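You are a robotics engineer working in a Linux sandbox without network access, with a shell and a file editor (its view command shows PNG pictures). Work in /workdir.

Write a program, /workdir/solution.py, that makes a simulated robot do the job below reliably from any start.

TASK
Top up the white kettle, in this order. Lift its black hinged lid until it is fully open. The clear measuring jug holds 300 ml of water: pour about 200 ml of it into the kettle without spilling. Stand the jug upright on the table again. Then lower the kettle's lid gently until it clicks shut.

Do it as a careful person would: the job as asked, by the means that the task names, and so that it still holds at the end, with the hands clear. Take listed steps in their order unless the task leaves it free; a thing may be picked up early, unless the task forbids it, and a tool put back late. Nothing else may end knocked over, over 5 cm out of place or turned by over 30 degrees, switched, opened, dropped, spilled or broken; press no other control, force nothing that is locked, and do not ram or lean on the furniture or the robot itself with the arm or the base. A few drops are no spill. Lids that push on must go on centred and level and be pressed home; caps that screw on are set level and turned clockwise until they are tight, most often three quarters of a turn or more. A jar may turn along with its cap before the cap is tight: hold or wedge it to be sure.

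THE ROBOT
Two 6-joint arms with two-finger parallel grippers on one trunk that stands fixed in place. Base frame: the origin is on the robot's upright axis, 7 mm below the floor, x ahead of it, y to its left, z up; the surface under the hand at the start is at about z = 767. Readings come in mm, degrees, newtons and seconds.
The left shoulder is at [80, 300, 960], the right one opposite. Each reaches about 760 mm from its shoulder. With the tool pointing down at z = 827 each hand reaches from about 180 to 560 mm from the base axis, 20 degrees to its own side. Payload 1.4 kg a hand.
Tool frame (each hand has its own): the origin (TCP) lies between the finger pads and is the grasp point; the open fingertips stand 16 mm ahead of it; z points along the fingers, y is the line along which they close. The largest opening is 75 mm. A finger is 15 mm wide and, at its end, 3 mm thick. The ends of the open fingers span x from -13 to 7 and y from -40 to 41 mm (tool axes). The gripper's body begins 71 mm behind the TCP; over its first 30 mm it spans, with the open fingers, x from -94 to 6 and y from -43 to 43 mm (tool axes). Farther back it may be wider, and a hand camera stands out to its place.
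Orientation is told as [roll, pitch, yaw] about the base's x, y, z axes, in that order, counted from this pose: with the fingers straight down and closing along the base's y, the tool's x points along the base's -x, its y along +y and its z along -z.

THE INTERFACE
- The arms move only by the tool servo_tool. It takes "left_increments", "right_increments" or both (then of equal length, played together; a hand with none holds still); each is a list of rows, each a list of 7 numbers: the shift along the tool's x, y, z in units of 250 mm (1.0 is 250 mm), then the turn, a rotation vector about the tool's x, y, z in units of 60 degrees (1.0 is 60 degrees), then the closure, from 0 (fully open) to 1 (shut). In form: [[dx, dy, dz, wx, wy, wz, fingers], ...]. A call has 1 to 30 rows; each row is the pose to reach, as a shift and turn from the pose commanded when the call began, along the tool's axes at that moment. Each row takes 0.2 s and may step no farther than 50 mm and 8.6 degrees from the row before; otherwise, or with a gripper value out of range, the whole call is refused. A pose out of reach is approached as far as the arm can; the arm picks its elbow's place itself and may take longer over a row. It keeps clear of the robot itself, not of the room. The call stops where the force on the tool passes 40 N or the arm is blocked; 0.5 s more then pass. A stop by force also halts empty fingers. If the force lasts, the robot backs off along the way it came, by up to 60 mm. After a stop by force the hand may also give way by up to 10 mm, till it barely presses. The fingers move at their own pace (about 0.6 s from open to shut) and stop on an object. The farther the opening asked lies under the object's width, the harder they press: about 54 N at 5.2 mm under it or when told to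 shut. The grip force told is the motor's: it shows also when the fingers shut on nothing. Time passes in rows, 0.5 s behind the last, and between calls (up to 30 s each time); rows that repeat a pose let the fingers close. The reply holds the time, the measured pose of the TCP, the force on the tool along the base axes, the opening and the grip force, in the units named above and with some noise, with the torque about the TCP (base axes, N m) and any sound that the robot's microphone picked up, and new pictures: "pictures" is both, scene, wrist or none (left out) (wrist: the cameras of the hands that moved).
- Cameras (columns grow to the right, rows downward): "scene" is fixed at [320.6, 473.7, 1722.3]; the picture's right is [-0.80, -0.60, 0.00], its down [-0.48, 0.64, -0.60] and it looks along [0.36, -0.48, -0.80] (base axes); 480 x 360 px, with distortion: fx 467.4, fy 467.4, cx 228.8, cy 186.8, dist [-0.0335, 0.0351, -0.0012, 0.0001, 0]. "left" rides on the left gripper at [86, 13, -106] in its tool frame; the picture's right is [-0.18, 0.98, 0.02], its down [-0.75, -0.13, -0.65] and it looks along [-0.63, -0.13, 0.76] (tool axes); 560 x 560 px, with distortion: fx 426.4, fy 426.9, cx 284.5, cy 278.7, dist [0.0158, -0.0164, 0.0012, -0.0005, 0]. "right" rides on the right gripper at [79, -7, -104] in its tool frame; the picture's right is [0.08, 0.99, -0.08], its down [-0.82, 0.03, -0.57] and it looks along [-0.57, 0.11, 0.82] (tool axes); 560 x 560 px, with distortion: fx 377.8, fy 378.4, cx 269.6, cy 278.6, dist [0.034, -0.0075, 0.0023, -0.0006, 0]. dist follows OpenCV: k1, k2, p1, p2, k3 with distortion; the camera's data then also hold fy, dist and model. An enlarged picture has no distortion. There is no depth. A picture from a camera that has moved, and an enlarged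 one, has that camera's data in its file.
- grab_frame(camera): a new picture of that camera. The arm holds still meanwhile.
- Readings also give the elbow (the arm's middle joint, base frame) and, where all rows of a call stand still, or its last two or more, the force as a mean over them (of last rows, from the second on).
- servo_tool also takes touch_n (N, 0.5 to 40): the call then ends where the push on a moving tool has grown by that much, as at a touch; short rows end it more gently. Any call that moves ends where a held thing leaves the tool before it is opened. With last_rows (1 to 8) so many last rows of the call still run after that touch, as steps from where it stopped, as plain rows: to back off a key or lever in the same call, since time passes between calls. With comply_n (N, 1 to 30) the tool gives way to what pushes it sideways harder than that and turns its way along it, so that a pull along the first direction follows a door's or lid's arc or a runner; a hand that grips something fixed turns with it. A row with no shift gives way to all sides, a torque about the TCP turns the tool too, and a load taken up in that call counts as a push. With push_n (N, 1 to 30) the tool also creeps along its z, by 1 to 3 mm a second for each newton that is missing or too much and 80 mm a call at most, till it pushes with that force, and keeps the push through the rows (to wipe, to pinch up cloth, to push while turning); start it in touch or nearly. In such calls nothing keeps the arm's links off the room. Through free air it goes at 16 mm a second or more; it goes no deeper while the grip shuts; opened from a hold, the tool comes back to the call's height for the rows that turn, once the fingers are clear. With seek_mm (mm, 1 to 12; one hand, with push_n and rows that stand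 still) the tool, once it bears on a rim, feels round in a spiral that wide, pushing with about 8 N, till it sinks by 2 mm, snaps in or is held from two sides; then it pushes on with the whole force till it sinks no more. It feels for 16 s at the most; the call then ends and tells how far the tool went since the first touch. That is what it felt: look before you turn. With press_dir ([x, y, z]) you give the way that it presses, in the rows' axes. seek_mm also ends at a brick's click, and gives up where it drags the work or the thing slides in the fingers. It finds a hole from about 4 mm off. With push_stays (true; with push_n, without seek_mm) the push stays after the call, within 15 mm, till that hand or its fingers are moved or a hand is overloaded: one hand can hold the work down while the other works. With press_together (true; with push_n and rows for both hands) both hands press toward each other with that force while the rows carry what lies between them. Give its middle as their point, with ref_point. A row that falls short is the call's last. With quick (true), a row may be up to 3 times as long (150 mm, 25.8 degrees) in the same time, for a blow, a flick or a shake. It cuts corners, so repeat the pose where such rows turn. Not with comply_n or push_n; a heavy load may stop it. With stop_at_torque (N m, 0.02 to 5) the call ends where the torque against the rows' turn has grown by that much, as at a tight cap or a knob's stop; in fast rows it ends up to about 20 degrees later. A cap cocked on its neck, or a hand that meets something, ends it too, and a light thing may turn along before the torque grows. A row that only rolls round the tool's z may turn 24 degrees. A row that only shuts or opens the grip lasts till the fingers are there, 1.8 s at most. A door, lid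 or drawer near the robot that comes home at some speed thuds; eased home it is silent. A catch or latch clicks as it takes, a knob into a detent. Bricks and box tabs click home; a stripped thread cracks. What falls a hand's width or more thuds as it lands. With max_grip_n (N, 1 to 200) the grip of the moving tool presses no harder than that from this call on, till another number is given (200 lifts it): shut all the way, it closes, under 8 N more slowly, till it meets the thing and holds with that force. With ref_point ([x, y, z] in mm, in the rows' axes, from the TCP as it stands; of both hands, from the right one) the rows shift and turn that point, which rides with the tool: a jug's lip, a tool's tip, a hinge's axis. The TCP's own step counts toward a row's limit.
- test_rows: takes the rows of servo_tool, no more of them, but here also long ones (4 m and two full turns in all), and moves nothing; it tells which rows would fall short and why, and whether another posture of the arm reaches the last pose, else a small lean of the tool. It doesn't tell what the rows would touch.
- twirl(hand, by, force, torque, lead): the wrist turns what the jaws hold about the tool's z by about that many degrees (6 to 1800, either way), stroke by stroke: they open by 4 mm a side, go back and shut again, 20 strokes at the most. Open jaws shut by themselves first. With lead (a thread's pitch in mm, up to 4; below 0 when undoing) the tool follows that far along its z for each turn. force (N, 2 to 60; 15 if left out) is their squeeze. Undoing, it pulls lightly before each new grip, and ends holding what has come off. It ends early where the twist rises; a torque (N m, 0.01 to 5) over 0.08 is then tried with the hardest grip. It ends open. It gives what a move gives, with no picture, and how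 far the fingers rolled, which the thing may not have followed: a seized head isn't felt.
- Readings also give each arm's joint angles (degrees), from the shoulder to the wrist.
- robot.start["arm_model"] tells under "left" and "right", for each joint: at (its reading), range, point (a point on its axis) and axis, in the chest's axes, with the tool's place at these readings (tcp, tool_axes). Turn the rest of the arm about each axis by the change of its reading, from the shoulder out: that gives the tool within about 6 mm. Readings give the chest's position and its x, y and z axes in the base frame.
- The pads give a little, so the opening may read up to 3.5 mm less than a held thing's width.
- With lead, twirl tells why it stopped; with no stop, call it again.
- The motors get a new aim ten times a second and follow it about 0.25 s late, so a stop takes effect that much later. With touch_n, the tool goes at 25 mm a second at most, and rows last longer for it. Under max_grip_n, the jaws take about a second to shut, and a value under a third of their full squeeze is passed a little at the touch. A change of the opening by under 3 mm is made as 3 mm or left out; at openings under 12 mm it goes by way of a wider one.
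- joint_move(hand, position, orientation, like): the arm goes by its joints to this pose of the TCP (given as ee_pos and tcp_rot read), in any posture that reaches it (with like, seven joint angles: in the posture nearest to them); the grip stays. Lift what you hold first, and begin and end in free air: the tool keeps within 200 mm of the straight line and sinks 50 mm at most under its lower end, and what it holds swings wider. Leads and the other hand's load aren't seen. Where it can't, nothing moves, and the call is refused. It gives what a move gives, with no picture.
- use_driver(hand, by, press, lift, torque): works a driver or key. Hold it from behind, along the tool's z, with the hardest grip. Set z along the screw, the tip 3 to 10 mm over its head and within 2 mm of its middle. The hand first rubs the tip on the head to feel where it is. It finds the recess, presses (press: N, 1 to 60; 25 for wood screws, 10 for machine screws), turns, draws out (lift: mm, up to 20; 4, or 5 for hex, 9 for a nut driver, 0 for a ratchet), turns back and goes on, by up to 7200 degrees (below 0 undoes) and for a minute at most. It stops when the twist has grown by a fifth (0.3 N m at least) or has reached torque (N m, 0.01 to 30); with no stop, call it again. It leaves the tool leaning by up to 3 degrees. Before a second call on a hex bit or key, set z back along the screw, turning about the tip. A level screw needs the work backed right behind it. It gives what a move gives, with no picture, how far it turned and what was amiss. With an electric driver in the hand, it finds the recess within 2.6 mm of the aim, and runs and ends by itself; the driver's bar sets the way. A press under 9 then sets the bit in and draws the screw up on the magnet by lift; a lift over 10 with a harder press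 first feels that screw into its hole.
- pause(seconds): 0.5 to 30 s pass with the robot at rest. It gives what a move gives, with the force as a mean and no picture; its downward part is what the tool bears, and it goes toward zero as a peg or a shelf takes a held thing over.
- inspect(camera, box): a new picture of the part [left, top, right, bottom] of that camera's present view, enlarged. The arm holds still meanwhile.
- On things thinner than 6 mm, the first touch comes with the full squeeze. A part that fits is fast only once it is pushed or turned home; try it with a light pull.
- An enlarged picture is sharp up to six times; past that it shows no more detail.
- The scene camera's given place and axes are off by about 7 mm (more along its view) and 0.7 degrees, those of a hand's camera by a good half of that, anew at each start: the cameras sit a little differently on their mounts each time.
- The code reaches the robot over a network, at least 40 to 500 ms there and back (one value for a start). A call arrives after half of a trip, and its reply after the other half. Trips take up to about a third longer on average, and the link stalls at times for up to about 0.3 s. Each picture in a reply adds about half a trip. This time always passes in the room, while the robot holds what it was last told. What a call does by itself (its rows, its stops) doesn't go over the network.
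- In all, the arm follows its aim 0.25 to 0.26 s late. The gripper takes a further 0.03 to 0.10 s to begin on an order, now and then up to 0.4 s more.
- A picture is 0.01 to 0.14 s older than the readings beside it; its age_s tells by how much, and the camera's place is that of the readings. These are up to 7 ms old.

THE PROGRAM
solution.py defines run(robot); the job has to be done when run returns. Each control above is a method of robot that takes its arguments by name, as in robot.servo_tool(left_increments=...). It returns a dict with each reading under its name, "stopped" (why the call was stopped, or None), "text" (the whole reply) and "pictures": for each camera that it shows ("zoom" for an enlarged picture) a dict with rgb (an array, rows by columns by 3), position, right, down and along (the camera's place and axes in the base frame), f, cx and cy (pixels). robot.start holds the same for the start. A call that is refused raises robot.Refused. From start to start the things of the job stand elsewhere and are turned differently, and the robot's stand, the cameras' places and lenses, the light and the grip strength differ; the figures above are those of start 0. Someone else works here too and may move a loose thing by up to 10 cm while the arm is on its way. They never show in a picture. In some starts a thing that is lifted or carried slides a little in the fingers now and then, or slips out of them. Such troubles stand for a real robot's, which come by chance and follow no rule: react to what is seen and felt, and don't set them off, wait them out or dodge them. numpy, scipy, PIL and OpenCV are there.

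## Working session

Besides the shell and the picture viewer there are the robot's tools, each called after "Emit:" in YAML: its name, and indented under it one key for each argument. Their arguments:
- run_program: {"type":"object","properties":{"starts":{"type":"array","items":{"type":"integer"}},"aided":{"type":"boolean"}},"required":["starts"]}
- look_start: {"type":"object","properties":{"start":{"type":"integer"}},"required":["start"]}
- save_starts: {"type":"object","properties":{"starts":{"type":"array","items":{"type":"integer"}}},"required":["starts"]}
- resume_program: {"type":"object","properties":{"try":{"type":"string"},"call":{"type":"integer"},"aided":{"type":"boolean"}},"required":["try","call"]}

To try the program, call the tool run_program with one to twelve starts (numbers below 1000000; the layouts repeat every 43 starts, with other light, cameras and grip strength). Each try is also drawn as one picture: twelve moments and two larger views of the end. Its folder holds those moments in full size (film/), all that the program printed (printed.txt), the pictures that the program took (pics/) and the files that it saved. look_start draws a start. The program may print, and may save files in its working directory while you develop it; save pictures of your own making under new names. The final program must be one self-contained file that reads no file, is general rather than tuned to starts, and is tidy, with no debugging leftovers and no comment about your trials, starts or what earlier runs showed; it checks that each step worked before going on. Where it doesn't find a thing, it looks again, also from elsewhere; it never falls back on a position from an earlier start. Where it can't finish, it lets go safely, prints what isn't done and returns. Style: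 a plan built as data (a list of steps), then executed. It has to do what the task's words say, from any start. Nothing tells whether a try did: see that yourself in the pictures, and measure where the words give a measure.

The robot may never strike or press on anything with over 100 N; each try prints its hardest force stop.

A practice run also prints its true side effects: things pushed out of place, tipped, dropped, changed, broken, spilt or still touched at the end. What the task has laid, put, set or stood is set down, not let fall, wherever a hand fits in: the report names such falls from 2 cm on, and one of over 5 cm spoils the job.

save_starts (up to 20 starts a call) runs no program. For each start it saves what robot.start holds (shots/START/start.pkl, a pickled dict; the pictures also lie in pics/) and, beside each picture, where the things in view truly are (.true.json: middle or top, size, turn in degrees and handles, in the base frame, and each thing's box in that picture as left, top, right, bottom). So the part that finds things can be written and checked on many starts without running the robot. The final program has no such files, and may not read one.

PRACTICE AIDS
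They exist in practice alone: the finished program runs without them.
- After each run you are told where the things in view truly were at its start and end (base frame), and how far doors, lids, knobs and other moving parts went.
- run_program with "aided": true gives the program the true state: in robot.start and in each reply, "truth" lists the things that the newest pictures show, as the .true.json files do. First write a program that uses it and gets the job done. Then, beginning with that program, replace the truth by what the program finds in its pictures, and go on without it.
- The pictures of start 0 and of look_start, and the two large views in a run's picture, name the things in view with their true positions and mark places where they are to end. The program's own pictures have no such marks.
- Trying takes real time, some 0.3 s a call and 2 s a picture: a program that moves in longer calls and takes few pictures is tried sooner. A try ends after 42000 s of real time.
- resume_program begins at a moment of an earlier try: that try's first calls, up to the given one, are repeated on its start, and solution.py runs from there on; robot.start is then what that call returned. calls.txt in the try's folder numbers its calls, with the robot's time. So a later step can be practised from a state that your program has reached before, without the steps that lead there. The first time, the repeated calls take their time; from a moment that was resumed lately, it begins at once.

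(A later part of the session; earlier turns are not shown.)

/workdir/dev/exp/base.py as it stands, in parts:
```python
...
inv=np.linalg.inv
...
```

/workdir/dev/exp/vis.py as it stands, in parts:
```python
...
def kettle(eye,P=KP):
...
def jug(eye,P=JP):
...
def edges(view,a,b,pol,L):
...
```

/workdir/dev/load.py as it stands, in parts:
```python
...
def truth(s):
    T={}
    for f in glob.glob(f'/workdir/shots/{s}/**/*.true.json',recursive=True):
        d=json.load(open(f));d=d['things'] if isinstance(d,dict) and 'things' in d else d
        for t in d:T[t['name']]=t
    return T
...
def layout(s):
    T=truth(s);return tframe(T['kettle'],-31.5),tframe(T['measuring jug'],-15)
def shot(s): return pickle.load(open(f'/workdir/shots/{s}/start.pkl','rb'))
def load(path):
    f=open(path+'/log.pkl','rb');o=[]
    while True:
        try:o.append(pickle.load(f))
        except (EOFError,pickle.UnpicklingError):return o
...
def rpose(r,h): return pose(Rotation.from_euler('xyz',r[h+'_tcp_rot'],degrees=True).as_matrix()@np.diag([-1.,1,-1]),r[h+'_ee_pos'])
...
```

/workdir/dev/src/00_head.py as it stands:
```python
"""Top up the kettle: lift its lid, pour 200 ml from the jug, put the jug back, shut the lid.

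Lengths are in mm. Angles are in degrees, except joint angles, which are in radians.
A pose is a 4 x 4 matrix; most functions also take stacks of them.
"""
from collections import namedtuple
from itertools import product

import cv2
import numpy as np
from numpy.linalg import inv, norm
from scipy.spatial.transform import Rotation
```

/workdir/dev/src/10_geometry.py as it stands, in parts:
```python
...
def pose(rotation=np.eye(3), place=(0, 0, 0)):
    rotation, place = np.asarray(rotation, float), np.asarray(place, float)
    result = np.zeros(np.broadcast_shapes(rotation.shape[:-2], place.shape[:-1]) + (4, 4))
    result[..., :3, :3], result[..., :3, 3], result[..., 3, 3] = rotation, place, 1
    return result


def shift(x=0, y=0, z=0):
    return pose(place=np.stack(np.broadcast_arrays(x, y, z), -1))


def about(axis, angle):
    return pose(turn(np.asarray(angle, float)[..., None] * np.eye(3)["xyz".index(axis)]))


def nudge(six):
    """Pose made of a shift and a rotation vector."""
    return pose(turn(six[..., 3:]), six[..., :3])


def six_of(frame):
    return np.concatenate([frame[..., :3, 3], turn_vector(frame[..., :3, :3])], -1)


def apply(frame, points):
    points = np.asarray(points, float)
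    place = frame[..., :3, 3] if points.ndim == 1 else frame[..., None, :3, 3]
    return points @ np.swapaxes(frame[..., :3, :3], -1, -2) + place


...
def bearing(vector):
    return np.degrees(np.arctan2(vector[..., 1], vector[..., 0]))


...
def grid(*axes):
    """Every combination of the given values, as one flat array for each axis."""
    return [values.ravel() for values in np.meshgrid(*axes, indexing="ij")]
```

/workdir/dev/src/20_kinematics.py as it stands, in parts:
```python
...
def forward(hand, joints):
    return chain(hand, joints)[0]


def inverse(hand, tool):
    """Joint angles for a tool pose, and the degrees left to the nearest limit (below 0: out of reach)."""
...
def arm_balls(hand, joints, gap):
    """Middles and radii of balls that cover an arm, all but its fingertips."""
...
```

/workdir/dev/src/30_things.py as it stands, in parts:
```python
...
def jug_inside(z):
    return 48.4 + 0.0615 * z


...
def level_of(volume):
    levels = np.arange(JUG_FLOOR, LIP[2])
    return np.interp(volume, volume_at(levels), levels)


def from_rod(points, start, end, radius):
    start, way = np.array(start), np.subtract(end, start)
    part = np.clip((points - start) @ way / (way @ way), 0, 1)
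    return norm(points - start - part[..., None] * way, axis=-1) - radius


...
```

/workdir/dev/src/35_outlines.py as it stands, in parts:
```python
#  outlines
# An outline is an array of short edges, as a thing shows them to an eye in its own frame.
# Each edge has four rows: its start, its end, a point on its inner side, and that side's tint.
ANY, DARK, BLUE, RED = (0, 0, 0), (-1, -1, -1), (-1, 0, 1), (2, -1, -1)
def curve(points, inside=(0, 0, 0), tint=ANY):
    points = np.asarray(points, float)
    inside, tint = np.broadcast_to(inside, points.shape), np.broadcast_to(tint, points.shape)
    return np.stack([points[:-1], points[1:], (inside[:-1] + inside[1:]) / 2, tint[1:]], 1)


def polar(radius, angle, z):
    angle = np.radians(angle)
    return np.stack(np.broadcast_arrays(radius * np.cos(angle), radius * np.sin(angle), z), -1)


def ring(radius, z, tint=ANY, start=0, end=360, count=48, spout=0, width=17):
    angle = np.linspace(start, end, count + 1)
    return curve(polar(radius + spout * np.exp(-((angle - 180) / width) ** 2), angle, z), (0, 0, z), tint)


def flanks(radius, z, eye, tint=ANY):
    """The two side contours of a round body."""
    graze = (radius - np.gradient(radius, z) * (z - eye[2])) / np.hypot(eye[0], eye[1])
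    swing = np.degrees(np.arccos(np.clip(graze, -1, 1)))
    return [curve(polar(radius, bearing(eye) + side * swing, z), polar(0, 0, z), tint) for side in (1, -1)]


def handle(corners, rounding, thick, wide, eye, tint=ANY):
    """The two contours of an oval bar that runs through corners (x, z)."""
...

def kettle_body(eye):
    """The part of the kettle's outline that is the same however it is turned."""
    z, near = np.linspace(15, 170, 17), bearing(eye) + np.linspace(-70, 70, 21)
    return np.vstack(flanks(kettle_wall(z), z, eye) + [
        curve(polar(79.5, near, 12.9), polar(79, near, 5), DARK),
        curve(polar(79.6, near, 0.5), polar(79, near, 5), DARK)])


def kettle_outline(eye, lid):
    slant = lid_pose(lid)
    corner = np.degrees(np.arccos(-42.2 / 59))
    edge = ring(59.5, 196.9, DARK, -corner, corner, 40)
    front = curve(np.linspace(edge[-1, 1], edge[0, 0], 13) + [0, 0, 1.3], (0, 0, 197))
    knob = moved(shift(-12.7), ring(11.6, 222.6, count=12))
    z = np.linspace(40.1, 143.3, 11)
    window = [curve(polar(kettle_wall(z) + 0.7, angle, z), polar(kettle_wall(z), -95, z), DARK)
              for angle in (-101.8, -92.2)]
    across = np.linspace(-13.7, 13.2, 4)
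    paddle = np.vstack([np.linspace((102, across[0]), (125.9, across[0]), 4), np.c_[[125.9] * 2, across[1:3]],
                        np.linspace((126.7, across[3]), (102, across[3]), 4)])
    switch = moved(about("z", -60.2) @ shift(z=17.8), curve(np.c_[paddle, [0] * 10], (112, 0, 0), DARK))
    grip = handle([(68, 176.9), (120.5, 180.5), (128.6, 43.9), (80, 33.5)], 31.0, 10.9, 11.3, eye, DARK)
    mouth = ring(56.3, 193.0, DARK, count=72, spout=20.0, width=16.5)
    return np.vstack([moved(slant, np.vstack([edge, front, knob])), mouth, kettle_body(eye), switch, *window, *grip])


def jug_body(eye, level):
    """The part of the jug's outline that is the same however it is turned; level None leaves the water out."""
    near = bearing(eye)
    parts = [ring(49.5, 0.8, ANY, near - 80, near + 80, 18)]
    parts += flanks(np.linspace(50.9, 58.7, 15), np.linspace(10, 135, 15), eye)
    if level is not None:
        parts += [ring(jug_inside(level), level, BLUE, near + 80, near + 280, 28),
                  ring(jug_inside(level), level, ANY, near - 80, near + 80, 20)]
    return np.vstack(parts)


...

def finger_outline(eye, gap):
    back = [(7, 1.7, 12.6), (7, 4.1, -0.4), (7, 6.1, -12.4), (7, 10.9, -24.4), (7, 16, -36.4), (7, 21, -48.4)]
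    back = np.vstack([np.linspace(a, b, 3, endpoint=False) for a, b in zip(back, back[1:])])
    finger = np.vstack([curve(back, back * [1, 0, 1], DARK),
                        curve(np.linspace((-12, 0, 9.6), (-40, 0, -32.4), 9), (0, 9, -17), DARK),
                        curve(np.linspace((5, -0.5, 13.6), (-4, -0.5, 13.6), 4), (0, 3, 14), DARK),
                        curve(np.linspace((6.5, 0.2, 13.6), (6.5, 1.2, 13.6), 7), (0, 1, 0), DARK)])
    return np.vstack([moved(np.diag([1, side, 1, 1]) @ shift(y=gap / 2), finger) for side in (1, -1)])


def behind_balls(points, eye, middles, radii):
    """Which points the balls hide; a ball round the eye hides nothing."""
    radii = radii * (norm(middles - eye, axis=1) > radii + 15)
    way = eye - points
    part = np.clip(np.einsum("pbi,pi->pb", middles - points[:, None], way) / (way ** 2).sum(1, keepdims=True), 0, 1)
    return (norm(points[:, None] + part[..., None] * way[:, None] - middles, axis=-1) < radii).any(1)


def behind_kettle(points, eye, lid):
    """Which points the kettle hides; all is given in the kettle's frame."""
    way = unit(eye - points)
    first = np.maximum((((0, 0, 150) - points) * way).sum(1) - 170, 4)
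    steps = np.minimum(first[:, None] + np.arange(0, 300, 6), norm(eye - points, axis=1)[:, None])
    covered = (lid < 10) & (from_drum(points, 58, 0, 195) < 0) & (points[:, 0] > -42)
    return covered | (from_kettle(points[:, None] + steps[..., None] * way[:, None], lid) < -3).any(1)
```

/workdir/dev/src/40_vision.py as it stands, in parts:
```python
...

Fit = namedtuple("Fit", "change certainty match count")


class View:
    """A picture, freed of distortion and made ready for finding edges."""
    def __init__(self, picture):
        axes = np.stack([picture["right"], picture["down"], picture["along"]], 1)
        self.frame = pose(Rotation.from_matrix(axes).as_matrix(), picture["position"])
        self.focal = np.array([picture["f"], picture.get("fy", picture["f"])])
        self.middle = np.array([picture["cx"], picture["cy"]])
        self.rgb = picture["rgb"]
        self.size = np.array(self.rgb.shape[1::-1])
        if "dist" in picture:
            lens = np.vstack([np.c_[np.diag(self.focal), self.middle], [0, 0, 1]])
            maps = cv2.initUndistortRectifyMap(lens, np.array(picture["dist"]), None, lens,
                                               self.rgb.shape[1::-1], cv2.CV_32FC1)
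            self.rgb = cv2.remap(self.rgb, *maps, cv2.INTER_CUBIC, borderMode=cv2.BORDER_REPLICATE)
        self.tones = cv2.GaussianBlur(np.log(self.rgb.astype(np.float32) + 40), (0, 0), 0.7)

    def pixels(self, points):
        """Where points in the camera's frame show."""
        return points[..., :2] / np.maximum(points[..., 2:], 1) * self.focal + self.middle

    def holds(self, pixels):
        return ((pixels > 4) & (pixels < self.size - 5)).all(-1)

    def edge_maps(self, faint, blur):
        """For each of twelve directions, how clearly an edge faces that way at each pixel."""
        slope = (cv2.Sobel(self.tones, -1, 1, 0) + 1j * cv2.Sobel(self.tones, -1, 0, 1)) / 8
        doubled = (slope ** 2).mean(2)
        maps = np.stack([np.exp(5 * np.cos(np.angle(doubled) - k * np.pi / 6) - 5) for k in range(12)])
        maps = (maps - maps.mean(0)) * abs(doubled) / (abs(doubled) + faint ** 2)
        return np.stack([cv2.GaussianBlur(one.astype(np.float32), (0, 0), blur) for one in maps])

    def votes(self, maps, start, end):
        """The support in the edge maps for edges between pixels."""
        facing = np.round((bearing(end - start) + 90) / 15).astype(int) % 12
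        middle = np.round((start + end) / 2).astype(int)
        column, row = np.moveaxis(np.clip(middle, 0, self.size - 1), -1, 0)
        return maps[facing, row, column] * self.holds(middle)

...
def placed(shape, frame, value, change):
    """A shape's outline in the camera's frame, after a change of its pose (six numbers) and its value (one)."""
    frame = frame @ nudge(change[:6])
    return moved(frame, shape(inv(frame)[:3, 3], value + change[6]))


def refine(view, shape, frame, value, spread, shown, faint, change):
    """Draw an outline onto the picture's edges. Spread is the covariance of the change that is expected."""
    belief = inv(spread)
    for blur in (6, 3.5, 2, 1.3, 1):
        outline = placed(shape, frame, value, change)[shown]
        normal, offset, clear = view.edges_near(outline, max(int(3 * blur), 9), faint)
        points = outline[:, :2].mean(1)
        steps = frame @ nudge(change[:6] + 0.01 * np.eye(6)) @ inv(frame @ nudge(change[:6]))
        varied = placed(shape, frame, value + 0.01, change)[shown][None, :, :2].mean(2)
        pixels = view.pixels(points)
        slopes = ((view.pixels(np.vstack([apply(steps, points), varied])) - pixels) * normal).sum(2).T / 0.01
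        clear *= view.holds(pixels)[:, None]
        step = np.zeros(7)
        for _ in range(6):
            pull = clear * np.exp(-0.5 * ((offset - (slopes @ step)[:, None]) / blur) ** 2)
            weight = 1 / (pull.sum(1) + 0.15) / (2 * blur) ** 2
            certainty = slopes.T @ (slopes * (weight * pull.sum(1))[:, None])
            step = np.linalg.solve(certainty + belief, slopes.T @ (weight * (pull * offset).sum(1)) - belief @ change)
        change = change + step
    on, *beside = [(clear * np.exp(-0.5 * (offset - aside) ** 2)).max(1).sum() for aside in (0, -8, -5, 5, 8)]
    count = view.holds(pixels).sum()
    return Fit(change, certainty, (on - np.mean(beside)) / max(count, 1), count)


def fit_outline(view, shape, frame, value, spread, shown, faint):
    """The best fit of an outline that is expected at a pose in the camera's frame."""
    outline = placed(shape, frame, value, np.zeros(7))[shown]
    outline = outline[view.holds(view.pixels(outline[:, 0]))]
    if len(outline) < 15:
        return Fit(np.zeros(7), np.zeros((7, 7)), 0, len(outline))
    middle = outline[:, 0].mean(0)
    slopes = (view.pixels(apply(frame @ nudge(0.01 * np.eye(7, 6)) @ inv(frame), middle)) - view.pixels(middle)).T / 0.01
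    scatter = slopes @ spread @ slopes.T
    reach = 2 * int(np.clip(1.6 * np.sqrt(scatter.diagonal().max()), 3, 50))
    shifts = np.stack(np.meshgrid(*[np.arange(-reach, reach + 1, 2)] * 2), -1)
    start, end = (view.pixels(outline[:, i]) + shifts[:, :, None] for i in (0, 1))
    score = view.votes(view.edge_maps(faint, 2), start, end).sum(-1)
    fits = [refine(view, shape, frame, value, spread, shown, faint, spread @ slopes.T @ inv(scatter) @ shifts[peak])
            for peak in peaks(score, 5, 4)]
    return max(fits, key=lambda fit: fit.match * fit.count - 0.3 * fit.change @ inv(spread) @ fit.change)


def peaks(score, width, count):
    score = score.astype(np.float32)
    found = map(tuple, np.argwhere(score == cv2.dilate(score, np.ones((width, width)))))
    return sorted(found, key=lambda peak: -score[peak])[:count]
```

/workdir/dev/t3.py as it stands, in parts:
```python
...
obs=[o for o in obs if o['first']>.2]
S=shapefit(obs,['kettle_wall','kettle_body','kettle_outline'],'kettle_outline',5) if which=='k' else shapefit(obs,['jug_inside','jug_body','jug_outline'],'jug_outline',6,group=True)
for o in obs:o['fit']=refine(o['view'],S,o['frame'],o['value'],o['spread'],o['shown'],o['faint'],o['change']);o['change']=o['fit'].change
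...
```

```bash
cd /workdir/dev && cat > /tmp/z.py <<'E'
from load import *
L=load('/workdir/runs/017_start31')
np.set_printoptions(precision=3)
for n in (1,17,18,19):
    for c,p in L[n][2]['pictures'].items(): print(n,L[n][:2],c,{k:(v if k!='rgb' else v.shape) for k,v in p.items()})
for s in (0,5,9):
    r=shot(s)
    for h in SIDE:
        j=r[h+'_joint angles'];sg=SIDE[h];q=np.array([-sg*j[0],j[1],j[3],j[4],sg*(j[5]-90),-sg*j[6]]);print(np.degrees(inverse(h,rpose(r,h))[0])-q,r['chest position'])
print(L[12][2]['text'])
E
PYTHONPATH=. python /tmp/z.py; sed -i "s/\['jug_inside','jug_body','jug_outline'\]/['jug_body','jug_outline']/" t3.py; cat shapefit.py; time python t3.py j
```

```text
"""fit the decimal literals of the named functions in 35_outlines.py. obs: dicts view,frame,value,spread,shown,faint,change"""
from load import *
import re,load as LD
PATH='/workdir/dev/src/35_outlines.py'
def shapefit(obs,funcs,name,rounds=3,prior=1.5,write=True,group=None):
    src=open(PATH).read();sp=[]
    for f in funcs:
        a=src.index('def '+f+'(');b=src.index('\n\n\n',a)
        sp+=[(a+m.start(),a+m.end()) for m in re.finditer(r'(?<![\w.])\d+\.\d\b',src[a:b])]
    sp.sort();v0=np.array([float(src[a:b]) for a,b in sp])
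    def text(v,fmt):
        s=src
        for (a,b),x in zip(sp[::-1],v[::-1]):s=s[:a]+fmt%x+s[b:]
        return s
    def make(v):
        ns=dict(vars(LD));exec(text(v,'(%r)').replace('np.float64',''),ns);return ns[name]
    v=v0.copy();n=len(v)
    for it in range(rounds):
        S=make(v);Ss=[make(v+.01*e) for e in np.eye(n)];gs=sorted({o.get('g',i) for i,o in enumerate(obs)});N=n+len(gs)
        H=np.zeros((N,N));g=np.zeros(N);H[:n,:n]=np.eye(n)/prior**2;g[:n]=-(v-v0)/prior**2;ms=[]
        for i,o in enumerate(obs):
            f=refine(o['view'],S,o['frame'],o['value'],o['spread'],o['shown'],o['faint'],o['change']);c=o['change']=f.change;o['fit']=f;ms.append(f.match)
            if f.match<.2:continue
            V=o['view'];mid=lambda S,c:V.pixels(placed(S,o['frame'],o['value'],c)[o['shown']][:,:2].mean(1))
            nrm,off,cl=V.edges_near(placed(S,o['frame'],o['value'],c)[o['shown']],9,o['faint']);p=mid(S,c);cl*=V.holds(p)[:,None]
            sig=max(1.2,4-it*1.0);pull=cl*np.exp(-.5*(off/sig)**2);W=pull.sum(1);y=(pull*off).sum(1)/(W+1e-9);w=W/(W+.15)
            Js=np.stack([((mid(s,c)-p)*nrm).sum(1)/.01 for s in Ss],1);Jp=np.stack([((mid(S,c+.01*e)-p)*nrm).sum(1)/.01 for e in np.eye(7)],1)
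            Jg=np.zeros((len(p),len(gs)))
            if group:Jg[:,gs.index(o['g'])]=Jp[:,6]
            Js=np.c_[Js,Jg];B=inv(o['spread']);A=inv(Jp.T@(Jp*w[:,None])+B);X=Js.T@(Jp*w[:,None])
            H+=Js.T@(Js*w[:,None])-X@A@X.T;g+=Js.T@(w*y)-X@A@(Jp.T@(w*y)-B@c)
        H[n:,n:]+=np.eye(len(gs))*.01;d=np.linalg.solve(H,g);v=v+d[:n]
        if group:
            for o in obs:o['value']+=d[n+gs.index(o['g'])]
        print(it,'match %.3f'%np.mean(ms),flush=True)
    print(' '.join('%.1f>%.1f'%z for z in zip(v0,v)))
    if write:open(PATH,'w').write(text(v,'%.1f').replace('--',''))
    return make(v)
90 [1.6 1.8 1.8 2.1 2.2 2.5 2.5 2.6 2.6 2.6 2.6 2.9 3.1 3.2 3.2 3.3 3.4 3.4 3.4 3.4 3.4 3.4 3.4 3.5 3.5 3.6 3.6 3.6 3.6 3.6 3.6 3.7 3.7 3.8 3.8 3.9 3.9 4.  4.1 4.1 4.1 4.2
 4.2 4.2 4.2 4.2 4.3 4.3 4.3 4.3 4.4 4.4 4.4 4.4 4.4 4.4 4.4 4.5 4.5 4.6 4.6 4.6 4.6 4.6 4.6 4.7 4.7 4.7 4.7 4.7 4.7 4.7 4.7 4.8 4.8 4.8 4.9 4.9 4.9 4.9 4.9 4.9 5.  5.
 5.  5.  5.  5.  5.2 5.2]
0 match 0.410
1 match 0.396
2 match 0.397
3 match 0.400
4 match 0.404
5 match 0.408
49.5>48.5 0.8>-0.5 50.9>50.6 58.7>58.6 2.4>3.3 0.1>-0.5 111.3>111.3 101.3>101.3 94.4>94.4 132.0>131.4 96.9>97.4 132.5>132.3 93.5>93.9 20.1>20.7 4.7>4.7 11.1>11.3 59.1>59.3 143.8>143.4 12.3>12.2 17.1>17.1
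[2.  2.5 2.5 2.5 2.8 2.9 2.9 3.  3.  3.  3.1 3.3 3.3 3.3 3.4 3.4 3.4 3.5 3.5 3.5 3.5 3.6 3.7 3.7 3.7 3.8 3.8 3.8 3.8 4.  4.  4.  4.  4.  4.  4.1 4.1 4.2 4.2 4.2 4.2 4.2
 4.3 4.3 4.3 4.3 4.3 4.4 4.4 4.4 4.4 4.4 4.5 4.5 4.5 4.6 4.6 4.6 4.6 4.6 4.6 4.7 4.7 4.7 4.7 4.7 4.7 4.7 4.7 4.7 4.8 4.8 4.8 4.8 4.9 4.9 5.  5.  5.  5.  5.  5.  5.1 5.1
 5.2 5.3 5.5] {'006_start20': 42.1, '006_start24': 43.2, '/006_start3': 41.9, '006_start40': 41.4, '006_start59': 40.4, '/006_start8': 42.2, '/007_start0': 42.1, '/007_start9': 41.1, '014_start31': 42.0, '014_start33': 41.2, '016_start31': 43.5, '013_start14': 41.2, '013_start17': 41.3, '013_start18': 42.0, '013_start26': 41.3, '013_start30': 42.1, '/013_start4': 41.5, '/013_start8': 41.2}
scene mean change [ 1.   3.9  3.1  0.2 -0.   0.  -0. ]Traceback (most recent call last):
  File "/tmp/z.py", line 1, in <module>
    from load import *
  File "/workdir/dev/load.py", line 2, in <module>
    for _f in sorted(glob.glob('/workdir/dev/src/*.py')): exec(compile(open(_f).read(),_f,'exec'))
                                                          ~~~~^^^^^^^^^^^^^^^^^^^^^^^^^^^^^^^^^^^^
  File "/workdir/dev/src/00_head.py", line 9, in <module>
    import cv2
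ModuleNotFoundError: No module named 'cv2'

real	0m46.695s
user	0m46.157s
sys	0m1.501s
```

```bash
cd /workdir/dev && cp /tmp/z.py z.py && python z.py
```

```text
1 ('grab_frame', {'camera': 'scene'}) scene {'position': array([ 104.1,  311. , 1710. ]), 'right': array([-0.572, -0.82 ,  0.   ]), 'down': array([-0.652,  0.455, -0.606]), 'along': array([ 0.497, -0.347, -0.795]), 'f': 458.2, 'cx': 245.5, 'cy': 182.2, 'fy': 456.9, 'dist': array([-0.039,  0.005, -0.   ,  0.001,  0.   ]), 'model': 'radial', 'age_s': 0.024, 'rgb': (360, 480, 3)}
17 ('inspect', {'camera': 'scene', 'box': [64, 109, 317, 299]}) zoom {'position': array([ 104.1,  311. , 1710. ]), 'right': array([-0.572, -0.82 ,  0.   ]), 'down': array([-0.652,  0.455, -0.606]), 'along': array([ 0.497, -0.347, -0.795]), 'f': 854.4, 'cx': 344.0, 'cy': 137.8, 'age_s': 0.042, 'rgb': (358, 480, 3)}
18 ('grab_frame', {'camera': 'right'}) right {'position': array([ 296.3, -343.9, 1121.9]), 'right': array([-0.528,  0.832, -0.173]), 'down': array([-0.324, -0.009,  0.946]), 'along': array([0.785, 0.555, 0.275]), 'f': 463.2, 'cx': 277.4, 'cy': 272.4, 'fy': 464.3, 'dist': array([ 0.014, -0.016, -0.   ,  0.001,  0.   ]), 'model': 'radial', 'age_s': 0.04, 'rgb': (560, 560, 3)}
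19 ('inspect', {'camera': 'right', 'box': [278, 0, 560, 281]}) zoom {'position': array([ 296.3, -343.9, 1121.9]), 'right': array([-0.528,  0.832, -0.173]), 'down': array([-0.324, -0.009,  0.946]), 'along': array([0.785, 0.555, 0.275]), 'f': 922.4, 'cx': -1.1, 'cy': 541.2, 'age_s': 0.034, 'rgb': (560, 560, 3)}
[ 0.027 -0.002  0.114 -0.114  0.001  0.027] [-0.2, -0.2, 960.2]
[-0.024  0.055  0.01   0.033  0.002 -0.024] [-0.2, -0.2, 960.2]
[ 0.014  0.018 -0.051  0.031  0.     0.014] [0.0, -0.3, 960.0]
[ 0.012 -0.069  0.016  0.054  0.001  0.012] [0.0, -0.3, 960.0]
[-0.038  0.033 -0.055  0.019  0.005 -0.038] [0.0, 0.2, 960.0]
[ 0.035 -0.005  0.017 -0.01  -0.     0.035] [0.0, 0.2, 960.0]
time_s: 101.7
left_ee_pos: [638.1, 22.7, 951.3]
left_tcp_rot: [-5.8, -54.6, -22.4]
left_ft_force: [-0.9, 0.2, -7.0]
left_mean force: [-3.33, 1.58, -7.56]
left_torque: [0.09, -0.21, -0.01]
left_finger_gap: 3.7
left_finger_force: 50.1
left_joint angles: [24.5, 48.7, 0.0, 56.9, 19.6, 85.9, 1.2]
left_elbow: [259.0, 210.0, 1134.1]
right_ee_pos: [398.0, -260.2, 1152.2]
right_tcp_rot: [-1.2, -65.0, 36.2]
right_ft_force: [-0.4, -0.4, 1.3]
right_mean force: [0.08, 0.48, 2.1]
right_torque: [-0.03, 0.06, -0.02]
right_finger_gap: 75.1
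right_finger_force: 0.1
right_joint angles: [-8.8, -18.8, 0.0, 101.0, 40.5, 51.2, -22.5]
right_elbow: [-4.1, -289.9, 1209.8]
left joints allow a turn about the tool's z of: [120.0, -110.0]
chest position: [0.3, -0.1, 959.9]
chest axes: [[1.0, 0.0, -0.0001], [0.0, 1.0, 0.0], [0.0001, 0.0, 1.0]]
```

View /workdir/dev/j.png

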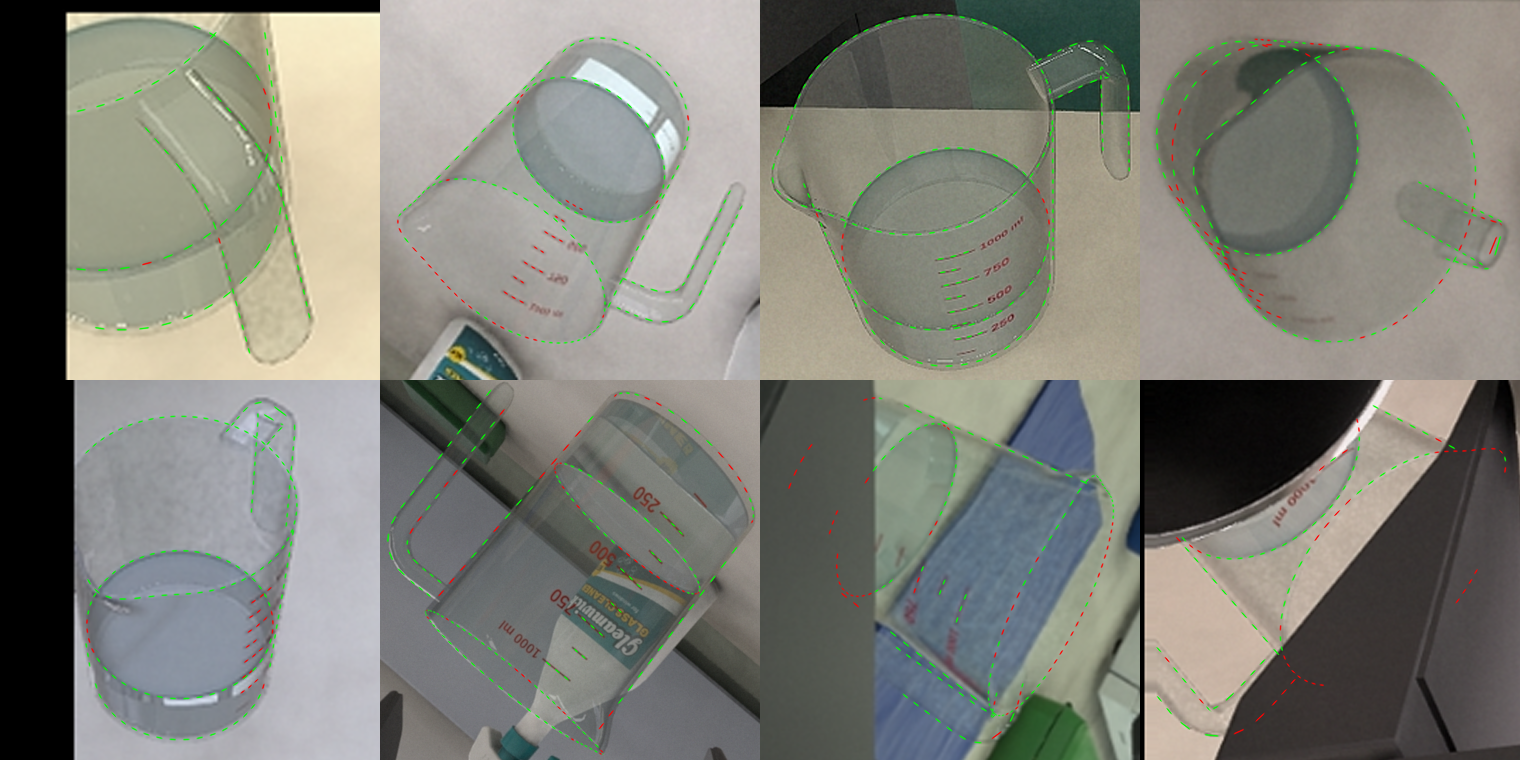

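```bash
cd /workdir/dev && cat > z.py <<'E'
from load import *
from collections import defaultdict
D=defaultdict(list);lids=set()
for s in range(60):
    T=truth(s);K,J=layout(s);k,j=K[:3,3],J[:3,3];lids.add(T['kettle lid']['now'])
    for n,t in T.items():
        if 'size' not in t or n in('kettle','measuring jug','kettle lid','kettle switch'):continue
        c=np.r_[t['centre'][:2],k[2]];top=t.get('foot_top_z',[0,0])[1]-k[2]
        S=[np.r_[SHOULDER[h][:2],k[2]] for h in SIDE]
        D[n].append((top,max(t['size'][:2])/2,norm(c-j),norm(c-k),from_rod(c,j,k,0),from_rod(c,S[0],j,0),from_rod(c,S[1],j,0),from_rod(c,S[0],k,0),from_rod(c,S[1],k,0),from_rod(c,S[0],S[1],0)))
print(lids,'top half jug kettle j-k Lj Rj Lk Rk LR')
for n,v in D.items():v=np.array(v);print(n.ljust(22),len(v),v[:,:2].max(0).round(),v[:,2:].min(0).round())
print(np.percentile([norm(layout(s)[0][:3,3]-layout(s)[1][:3,3]) for s in range(60)],[0,10,50,90,100]))
for s in range(43,50):print(s,[six_of(inv(a)@b)[[0,1,5]].round() for a,b in zip(layout(s),layout(s-43))])
E
python z.py
```

```text
Traceback (most recent call last):
  File "/workdir/dev/z.py", line 8, in <module>
    c=np.r_[t['centre'][:2],k[2]];top=t.get('foot_top_z',[0,0])[1]-k[2]
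            ~^^^^^^^^^^
KeyError: 'centre'
```

```bash
cd /workdir/dev && sed -i "s/if 'size' not in t/if 'size' not in t or 'centre' not in t/" z.py && python z.py
```

```text
{-0.0} top half jug kettle j-k Lj Rj Lk Rk LR
kettle base            26 [23. 90.] [362. 200. 196. 357. 362. 200. 200. 565.]
spray bottle           18 [289.  60.] [198. 325. 198. 198. 198. 325. 325. 486.]
[200.  223.5 305.7 394.9 463. ]
43 [array([ 0., -0., -0.]), array([ 0., -0.,  0.])]
44 [array([0., 0., 0.]), array([-0.,  0.,  0.])]
45 [array([ 0.,  0., -0.]), array([ 0.,  0., -0.])]
46 [array([0., 0., 0.]), array([0., 0., 0.])]
47 [array([-0.,  0.,  0.]), array([0., 0., 0.])]
48 [array([0., 0., 0.]), array([0., 0., 0.])]
49 [array([ 0., -0., -0.]), array([-0.,  0., -0.])]
```

```bash
cd /workdir/dev && python - <<'E'
import re
p='src/35_outlines.py';s=open(p).read()
a=s.index('def jug_body');b=s.index('def finger_outline')
s=s[:a]+'''def jug_wall(eye):
    foot = ring(48.7, 0, ANY, bearing(eye) - 80, bearing(eye) + 80, 18)
    return np.vstack([foot, *flanks(np.linspace(50.6, 58.6, 15), np.linspace(10, 135, 15), eye)])


def jug_water(eye, level):
    near = bearing(eye)
    return np.vstack([ring(jug_inside(level), level, BLUE, near + 80, near + 280, 28),
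                      ring(jug_inside(level), level, ANY, near - 80, near + 80, 20)])


def jug_body(eye, level):
    """The part of the jug's outline that is the same however it is turned."""
    return np.vstack([ring(59.3, 143.4, count=40), jug_wall(eye), jug_water(eye, level)])


def glass_outline(eye, level):
    """The jug without its water, which doesn't tip with it."""
    marks = [ring(jug_inside(z) + 3.3, z - 0.5, RED, -111.3, -101.3 if step % 2 else -94.4, 3 - step % 2)
             for step, z in enumerate(level_of(np.arange(250, 1001, 125)))]
    grip = handle([(61, 131.4), (97.4, 132.3), (93.9, 34)], 20.7, 4.7, 11.3, eye)
    return np.vstack([ring(59.3, 143.4, count=64, spout=12.2, width=17.1), jug_wall(eye), *grip, *marks])


def jug_outline(eye, level):
    return np.vstack([glass_outline(eye, level), jug_water(eye, level)])


'''+s[b:]
s=s.replace('#  outlines\n','# ---------------------------------------------------------------- outlines\n')
s=s.replace('def kettle_body(eye):','def kettle_body(eye, lid):').replace('kettle_body(eye),','kettle_body(eye, lid),')
s=s.replace('''        curve(polar(79.6, near, 0.5), polar(79, near, 5), DARK)])''','''        curve(polar(79.6, near, 0.5), polar(79, near, 5), DARK)])''')
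s=s.replace('''def kettle_body(eye, lid):
    """The part of the kettle's outline that is the same however it is turned."""
''','''def kettle_side(eye):
''').replace('kettle_body(eye, lid),','kettle_side(eye),').replace('''def kettle_outline(''','''def kettle_body(eye, lid):
    """The part of the kettle's outline that is the same however it is turned."""
    return np.vstack([ring(58, 195, count=32), kettle_side(eye)])


def kettle_outline(''')
open(p,'w').write(s)
E
cat > src/50_belief.py <<'E'
# ---------------------------------------------------------------- what the pictures add up to

PLAY = np.array([0.3, 0.3, 0.3, 0.5, 0.7, 0.7])


def read_tool(reading, hand):
    rotation = Rotation.from_euler("xyz", reading[hand + "_tcp_rot"], degrees=True).as_matrix()
    return pose(rotation, reading[hand + "_ee_pos"]) @ about("y", 180)


class Belief:
    """Where the things are and how far the robot's own readings are off, kept by a Kalman filter.

    A joint's true angle is its reading, a lasting offset, and some play that changes as the arm moves.
    """

    def __init__(self, start):
        parts = {"table": [15], "kettle": [20, 20, 15], "lid": [1], "jug": [20, 20, 15], "level": [1.5],
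                 "hold": [1] * 6, "scene camera": [4, 4, 7, 0.45, 0.45, 0.45]}
        self.mounts = {"scene": View(start["pictures"]["scene"]).frame}
        self.joints, self.gaps = {}, {}
        for hand in SIDE:
            parts |= {hand + " offset": [1.1, 1.1, 1.1, 1.3, 2.7, 2.7], hand + " play": PLAY,
                      hand + " camera": [2.4, 2.4, 4.5, 0.3, 0.3, 0.3]}
            self.mounts[hand] = inv(read_tool(start, hand)) @ View(start["pictures"][hand]).frame
            self.joints[hand] = inverse(hand, read_tool(start, hand))[0]
            self.gaps[hand] = start[hand + "_finger_gap"]
        ends = np.cumsum([len(spread) for spread in parts.values()])
        self.index = {part: np.arange(end - len(parts[part]), end) for part, end in zip(parts, ends)}
        self.state, self.doubt = np.zeros(ends[-1]), np.diag(np.concatenate(list(parts.values())) ** 2)
        self.state[self.index["table"]] = start["left_ee_pos"][2] - 122
        self.state[self.index["level"]] = level_of(FILLED_ML)
        self.holder, self.hold = None, np.eye(4)

    def __getitem__(self, part):
        return self.state[self.index[part]].squeeze()

    def spread(self, part):
        return np.sqrt(self.doubt.diagonal()[self.index[part]]).squeeze()

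    def suppose(self, part, value, spread):
        """Forget what was known of a part, and start from a guess."""
        index = self.index[part]
        self.doubt[index], self.doubt[:, index] = 0, 0
        self.state[index], self.doubt[index, index] = value, np.square(spread)

    def loosened(self, spreads):
        doubt = self.doubt.copy()
        for part, spread in spreads.items():
            doubt[self.index[part], self.index[part]] += np.square(spread)
        return doubt

    def moved(self, hand, tool):
        """Take in a new reading of a tool's pose."""
        joints, play = inverse(hand, tool)[0], self.index[hand + " play"]
        kept = np.exp(-norm(joints - self.joints[hand]))
        self.state[play] *= kept
        self.doubt[play] *= kept
        self.doubt[:, play] *= kept
        self.doubt[play, play] += (1 - kept ** 2) * PLAY ** 2
        self.joints[hand] = joints

    def took_jug(self, hand):
        self.hold, self.holder = inv(self.frame(hand)) @ self.frame("jug"), hand
        self.suppose("hold", 0, [4, 4, 2, 2.5, 2.5, 5])

    def left_jug(self):
        jug, self.holder = self.frame("jug"), None
        self.suppose("jug", [*jug[:2, 3], bearing(jug[:3, 0])], [5, 5, 4])

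    def offsets(self, hand, state=None):
        state = self.state if state is None else state
        return np.radians(state[..., self.index[hand + " offset"]] + state[..., self.index[hand + " play"]])

    def true_joints(self, hand, state=None):
        return self.joints[hand] + self.offsets(hand, state)

    def frame(self, name, state=None):
        """The true pose of a hand or a thing."""
        state = self.state if state is None else state
        if name in SIDE:
            return forward(name, self.true_joints(name, state))
        if name == "jug" and self.holder:
            return self.frame(self.holder, state) @ self.hold @ nudge(state[..., self.index["hold"]])
        x, y, yaw = np.moveaxis(state[..., self.index[name]], -1, 0)
        return shift(x, y, state[..., self.index["table"][0]]) @ about("z", yaw)

    def camera(self, camera, state=None):
        state = self.state if state is None else state
        mount = self.mounts[camera] @ nudge(state[..., self.index[camera + " camera"]])
        return self.frame(camera, state) @ mount if camera in SIDE else mount

    def expect(self, name, camera):
        """A thing's pose in a camera's frame, the value that shapes its outline, and how both follow the state."""
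        states = self.state + 0.01 * np.eye(len(self.state) + 1, len(self.state), -1)
        frames = inv(self.camera(camera, states)) @ self.frame(name, states)
        if name in SIDE:
            values = np.full(len(states), self.gaps[name])
        else:
            values = states[:, self.index["lid" if name == "kettle" else "level"][0]]
        return frames[0], values[0], np.c_[six_of(inv(frames[0]) @ frames[1:]), values[1:] - values[0]].T / 0.01

    def learn(self, name, camera, fit):
        """Take in the fit of an outline that was begun from what is expected now."""
        before = self.state
        first_frame, first_value, _ = self.expect(name, camera)
        for _ in range(3):
            frame, value, slopes = self.expect(name, camera)
            spread = slopes @ self.doubt @ slopes.T + FIT_NOISE
            gain = self.doubt @ slopes.T @ inv(spread)
            explained = np.r_[six_of(inv(first_frame) @ frame), value - first_value]
            self.state = before + gain @ (fit.change - explained + slopes @ (self.state - before))
        self.doubt = self.doubt + gain @ (inv(inv(spread) + fit.certainty) - spread) @ gain.T
        self.doubt = (self.doubt + self.doubt.T) / 2
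E
cat > src/55_eyes.py <<'E'
# ---------------------------------------------------------------- looking

# faint: the weakest edge that counts; enough: the least match of a true fit; middle and size: a ball round the thing.
Looks = namedtuple("Looks", "outline body faint enough middle size")
LOOKS = {"kettle": Looks(kettle_outline, kettle_body, 0.03, 0.24, (20, 0, 135), 165),
         "jug": Looks(jug_outline, jug_body, 0.012, 0.2, (10, 0, 75), 115),
         "held jug": Looks(glass_outline, None, 0.012, 0.17, (10, 0, 75), 125),
         "fingers": Looks(finger_outline, None, 0.03, 0.45, None, None)}


class Eyes:
    """Takes pictures and feeds what they show into the belief."""

    def __init__(self, robot, belief):
        self.robot, self.belief = robot, belief
        self.whole = {camera: View(robot.start["pictures"][camera]) for camera in belief.mounts}
        for hand in SIDE:
            self.track(hand, hand, self.whole[hand])

    def looks_of(self, name):
        return LOOKS["fingers" if name in SIDE else "held jug" if name == "jug" and self.belief.holder else name]

    def picture(self, camera, box=None):
        reply = self.robot.inspect(camera=camera, box=box) if box else self.robot.grab_frame(camera=camera)
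        view = View(reply["pictures"]["zoom" if box else camera])
        if camera in SIDE:
            self.belief.moved(camera, view.frame @ inv(self.belief.mounts[camera]))
        return view

    def close_up(self, camera, name, frame):
        """An enlarged picture of a thing at a pose in the camera's frame."""
        whole, looks = self.whole[camera], self.looks_of(name)
        middle = apply(frame, looks.middle)
        half = whole.size * np.clip(looks.size * whole.focal[1] / middle[2] / whole.size[1], 0.1, 0.5)
        centre = np.clip(whole.pixels(middle), half, whole.size - half)
        return self.picture(camera, np.r_[centre - half, centre + half].astype(int).tolist())

    def shown(self, name, camera, outline):
        """Which edges of an outline in the camera's frame are hidden by neither an arm nor the kettle."""
        belief, eye = self.belief, self.belief.camera(camera)
        points, hidden = apply(eye, outline[:, :2].mean(1)), np.zeros(len(outline), bool)
        if name not in SIDE:
            into_kettle = inv(belief.frame("kettle"))
            hidden = behind_kettle(apply(into_kettle, points), (into_kettle @ eye)[:3, 3], belief["lid"])
            for hand in SIDE:
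                hidden |= behind_balls(points, eye[:3, 3], *arm_balls(hand, belief.true_joints(hand), belief.gaps[hand]))
        return ~hidden

    def fit(self, name, camera, view, doubt):
        looks = self.looks_of(name)
        frame, value, slopes = self.belief.expect(name, camera)
        shown = self.shown(name, camera, placed(looks.outline, frame, value, np.zeros(7)))
        return fit_outline(view, looks.outline, frame, value, slopes @ doubt @ slopes.T + FIT_NOISE, shown, looks.faint)

    def track(self, name, camera, view):
        """Fit a thing where it is expected, or as if it had shifted a little. Tells whether it showed."""
        belief, doubts = self.belief, [self.belief.doubt]
        if name == "jug" and belief.holder:
            doubts.append(belief.loosened({"hold": [8, 8, 8, 6, 6, 6]}))
        elif name not in SIDE:
            doubts.append(belief.loosened({name: [12, 12, 8]}))
        fits = [self.fit(name, camera, view, doubt) for doubt in doubts]
        best = int(fits[-1].score > 1.1 * fits[0].score + 3)
        if fits[best].match < self.looks_of(name).enough or fits[best].score < 15:
            return False
        belief.doubt = doubts[best]
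        belief.learn(name, camera, fits[best])
        return True

    def from_above(self, name):
        """Look at a thing with the scene camera. Tells whether it showed."""
        return self.track(name, "scene", self.close_up("scene", name, self.belief.expect(name, "scene")[0]))

    def from_hand(self, hand):
        """Look with a hand's camera. Gives the names of the things that showed."""
        view = self.picture(hand)
        if self.belief.gaps[hand] > FULL_GAP - 3:
            self.track(hand, hand, view)
        return {name for name in ("kettle", "jug") if self.track(name, hand, view)}

    def likely_places(self, name, camera, view):
        """The places on the table where the picture is most like the thing's round body."""
        looks, eye = self.looks_of(name), self.belief.camera(camera)
        places = shift(*np.meshgrid(np.arange(150, 950, 6), np.arange(-800, 600, 6)), self.belief["table"])
        maps, score = view.edge_maps(looks.faint, 1.5), np.zeros(places.shape[:2])
        to_eye, value = eye[:3, 3] - places[..., :3, 3], self.belief.expect(name, camera)[1]
        distance = norm(to_eye[..., :2], axis=-1) // 100 * 100 + 50
        in_view = view.holds(view.pixels(apply(inv(eye) @ places, [(0, 0, 0), (0, 0, 150)]))).any(-1)
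        for far in np.unique(distance[in_view]):
            here, body = in_view & (distance == far), looks.body(np.array([far, 0, to_eye[0, 0, 2]]), value)
            frames = inv(eye) @ places[here] @ about("z", bearing(to_eye[here]))
            score[here] = view.votes(maps, *(view.pixels(apply(frames, body[:, i])) for i in (0, 1))).sum(-1)
        return [places[peak] for peak in peaks(score, 11, 4)]

    def likely_turns(self, name, camera, view, place):
        """The best guesses (x, y, yaw) for a thing that stands near a place."""
        looks, eye = self.looks_of(name), self.belief.camera(camera)
        maps, value = view.edge_maps(looks.faint, 2), self.belief.expect(name, camera)[1]
        places, yaws, score = place @ shift(*grid(*[np.arange(-15, 16, 2.5)] * 2)), np.arange(0, 360, 6), []
        for yaw in yaws:
            outline = looks.outline((inv(place @ about("z", yaw)) @ eye)[:3, 3], value)
            frames = inv(eye) @ places @ about("z", yaw)
            score.append(view.votes(maps, *(view.pixels(apply(frames, outline[:, i])) for i in (0, 1))).sum(-1))
        return [(*places[score[i].argmax(), :2, 3], yaws[i]) for i, _ in peaks(np.max(score, 1)[:, None], 7, 3)]

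    def search(self, name, camera):
        """Look for a thing anywhere in a camera's view. Tells whether it was found."""
        belief, before = self.belief, (self.belief.state.copy(), self.belief.doubt.copy())

        def score(guess):
            belief.suppose(name, guess, [12, 12, 6])
            return self.fit(name, camera, view, belief.doubt).score

        for place in self.likely_places(name, camera, self.picture(camera)):
            view = self.close_up(camera, name, inv(belief.camera(camera)) @ place)
            if score(max(self.likely_turns(name, camera, view, place), key=score)) > 30 and self.track(name, camera, view):
                return True
        belief.state, belief.doubt = before
        return False
E
python - <<'E'
p='src/40_vision.py';s=open(p).read()
s=s.replace('''Fit = namedtuple("Fit", "change certainty match count")
''','''# change: of the pose (six numbers) and the value (one); match: the share of the outline that lies on edges.
Fit = namedtuple("Fit", "change certainty match score")
FIT_NOISE = np.diag([0.8, 0.8, 0.8, 0.35, 0.35, 0.5, 0.5]) ** 2
''')
s=s.replace('''    count = view.holds(pixels).sum()
    return Fit(change, certainty, (on - np.mean(beside)) / max(count, 1), count)''','''    hits = on - np.mean(beside)
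    return Fit(change, certainty, hits / max(view.holds(pixels).sum(), 1), hits - 0.3 * change @ belief @ change)''')
s=s.replace('0, len(outline))','0, 0)').replace('key=lambda fit: fit.match * fit.count - 0.3 * fit.change @ inv(spread) @ fit.change','key=lambda fit: fit.score')
s=s.replace('''        """For each of twelve directions, how clearly an edge faces that way at each pixel."""
        slope = (cv2.Sobel(self.tones, -1, 1, 0) + 1j * cv2.Sobel(self.tones, -1, 0, 1)) / 8
        doubled = (slope ** 2).mean(2)
        maps = np.stack([np.exp(5 * np.cos(np.angle(doubled) - k * np.pi / 6) - 5) for k in range(12)])
        maps = (maps - maps.mean(0)) * abs(doubled) / (abs(doubled) + faint ** 2)
        return np.stack([cv2.GaussianBlur(one.astype(np.float32), (0, 0), blur) for one in maps])
''','''        """For each of twelve directions, how clearly an edge faces that way at each pixel."""
        if (faint, blur) not in self.maps:
            slope = (cv2.Sobel(self.tones, -1, 1, 0) + 1j * cv2.Sobel(self.tones, -1, 0, 1)) / 8
            doubled = (slope ** 2).mean(2)
            maps = np.stack([np.exp(5 * np.cos(np.angle(doubled) - k * np.pi / 6) - 5) for k in range(12)])
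            maps = (maps - maps.mean(0)) * abs(doubled) / (abs(doubled) + faint ** 2)
            self.maps[faint, blur] = np.stack([cv2.GaussianBlur(one.astype(np.float32), (0, 0), blur) for one in maps])
        return self.maps[faint, blur]
''').replace('''(0, 0), 0.7)
''','''(0, 0), 0.7)
        self.maps = {}
''')
open(p,'w').write(s)
open('src/00_head.py','a').write('''
FILLED_ML = 300
POURED_ML = 200
''')
E
cat > z.py <<'E'
from load import *
class Fake:
    def __init__(s,r):s.start=r
    def grab_frame(s,camera):return s.start
    def inspect(s,camera,box):
        V=View(s.start['pictures'][camera]);k=V.size[0]/(box[2]-box[0]);p=dict(s.start['pictures'][camera]);p.pop('dist',0)
        p.update(rgb=cv2.warpAffine(V.rgb,np.array([[k,0,-k*box[0]],[0,k,-k*box[1]]]),tuple(V.size),flags=cv2.INTER_CUBIC),f=V.focal[0]*k,fy=V.focal[1]*k,cx=(V.middle[0]-box[0])*k,cy=(V.middle[1]-box[1])*k);return {'pictures':{'zoom':p}}
o=[];t=time.time()
for s in range(60):
    r=shot(s);B=Belief(r);E=Eyes(Fake(r),B);V=E.whole['scene'];x=[]
    for n,F in zip(('kettle','jug'),layout(s)):
        d=[norm(p[:2,3]-F[:2,3]) for p in E.likely_places(n,'scene',V)];x.append(str(int(np.argmin(d))) if min(d)<40 else '-')
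    o.append(f"{s}:{''.join(x)}/{B['table']-F[2,3]:.0f}")
print(*o,time.time()-t)
E
python z.py
```

```text
0:00/-3 1:00/9 2:00/-1 3:00/2 4:00/2 5:0-/11 6:00/-5 7:00/12 8:00/4 9:00/8 10:-0/6 11:00/4 12:00/9 13:00/12 14:00/0 15:-0/-1 16:00/10 17:00/10 18:00/3 19:00/16 20:00/11 21:01/-1 22:00/3 23:0-/11 24:00/9 25:00/2 26:00/7 27:00/-3 28:00/2 29:0-/14 30:00/14 31:01/-6 32:00/-2 33:00/1 34:00/-2 35:00/-6 36:00/-5 37:00/8 38:00/-1 39:00/12 40:00/2 41:00/10 42:00/-4 43:00/-3 44:20/9 45:10/-1 46:00/2 47:00/2 48:00/11 49:00/-5 50:00/12 51:00/5 52:00/8 53:00/7 54:00/4 55:00/10 56:00/13 57:00/0 58:00/-2 59:00/9 49.3783643245697
```

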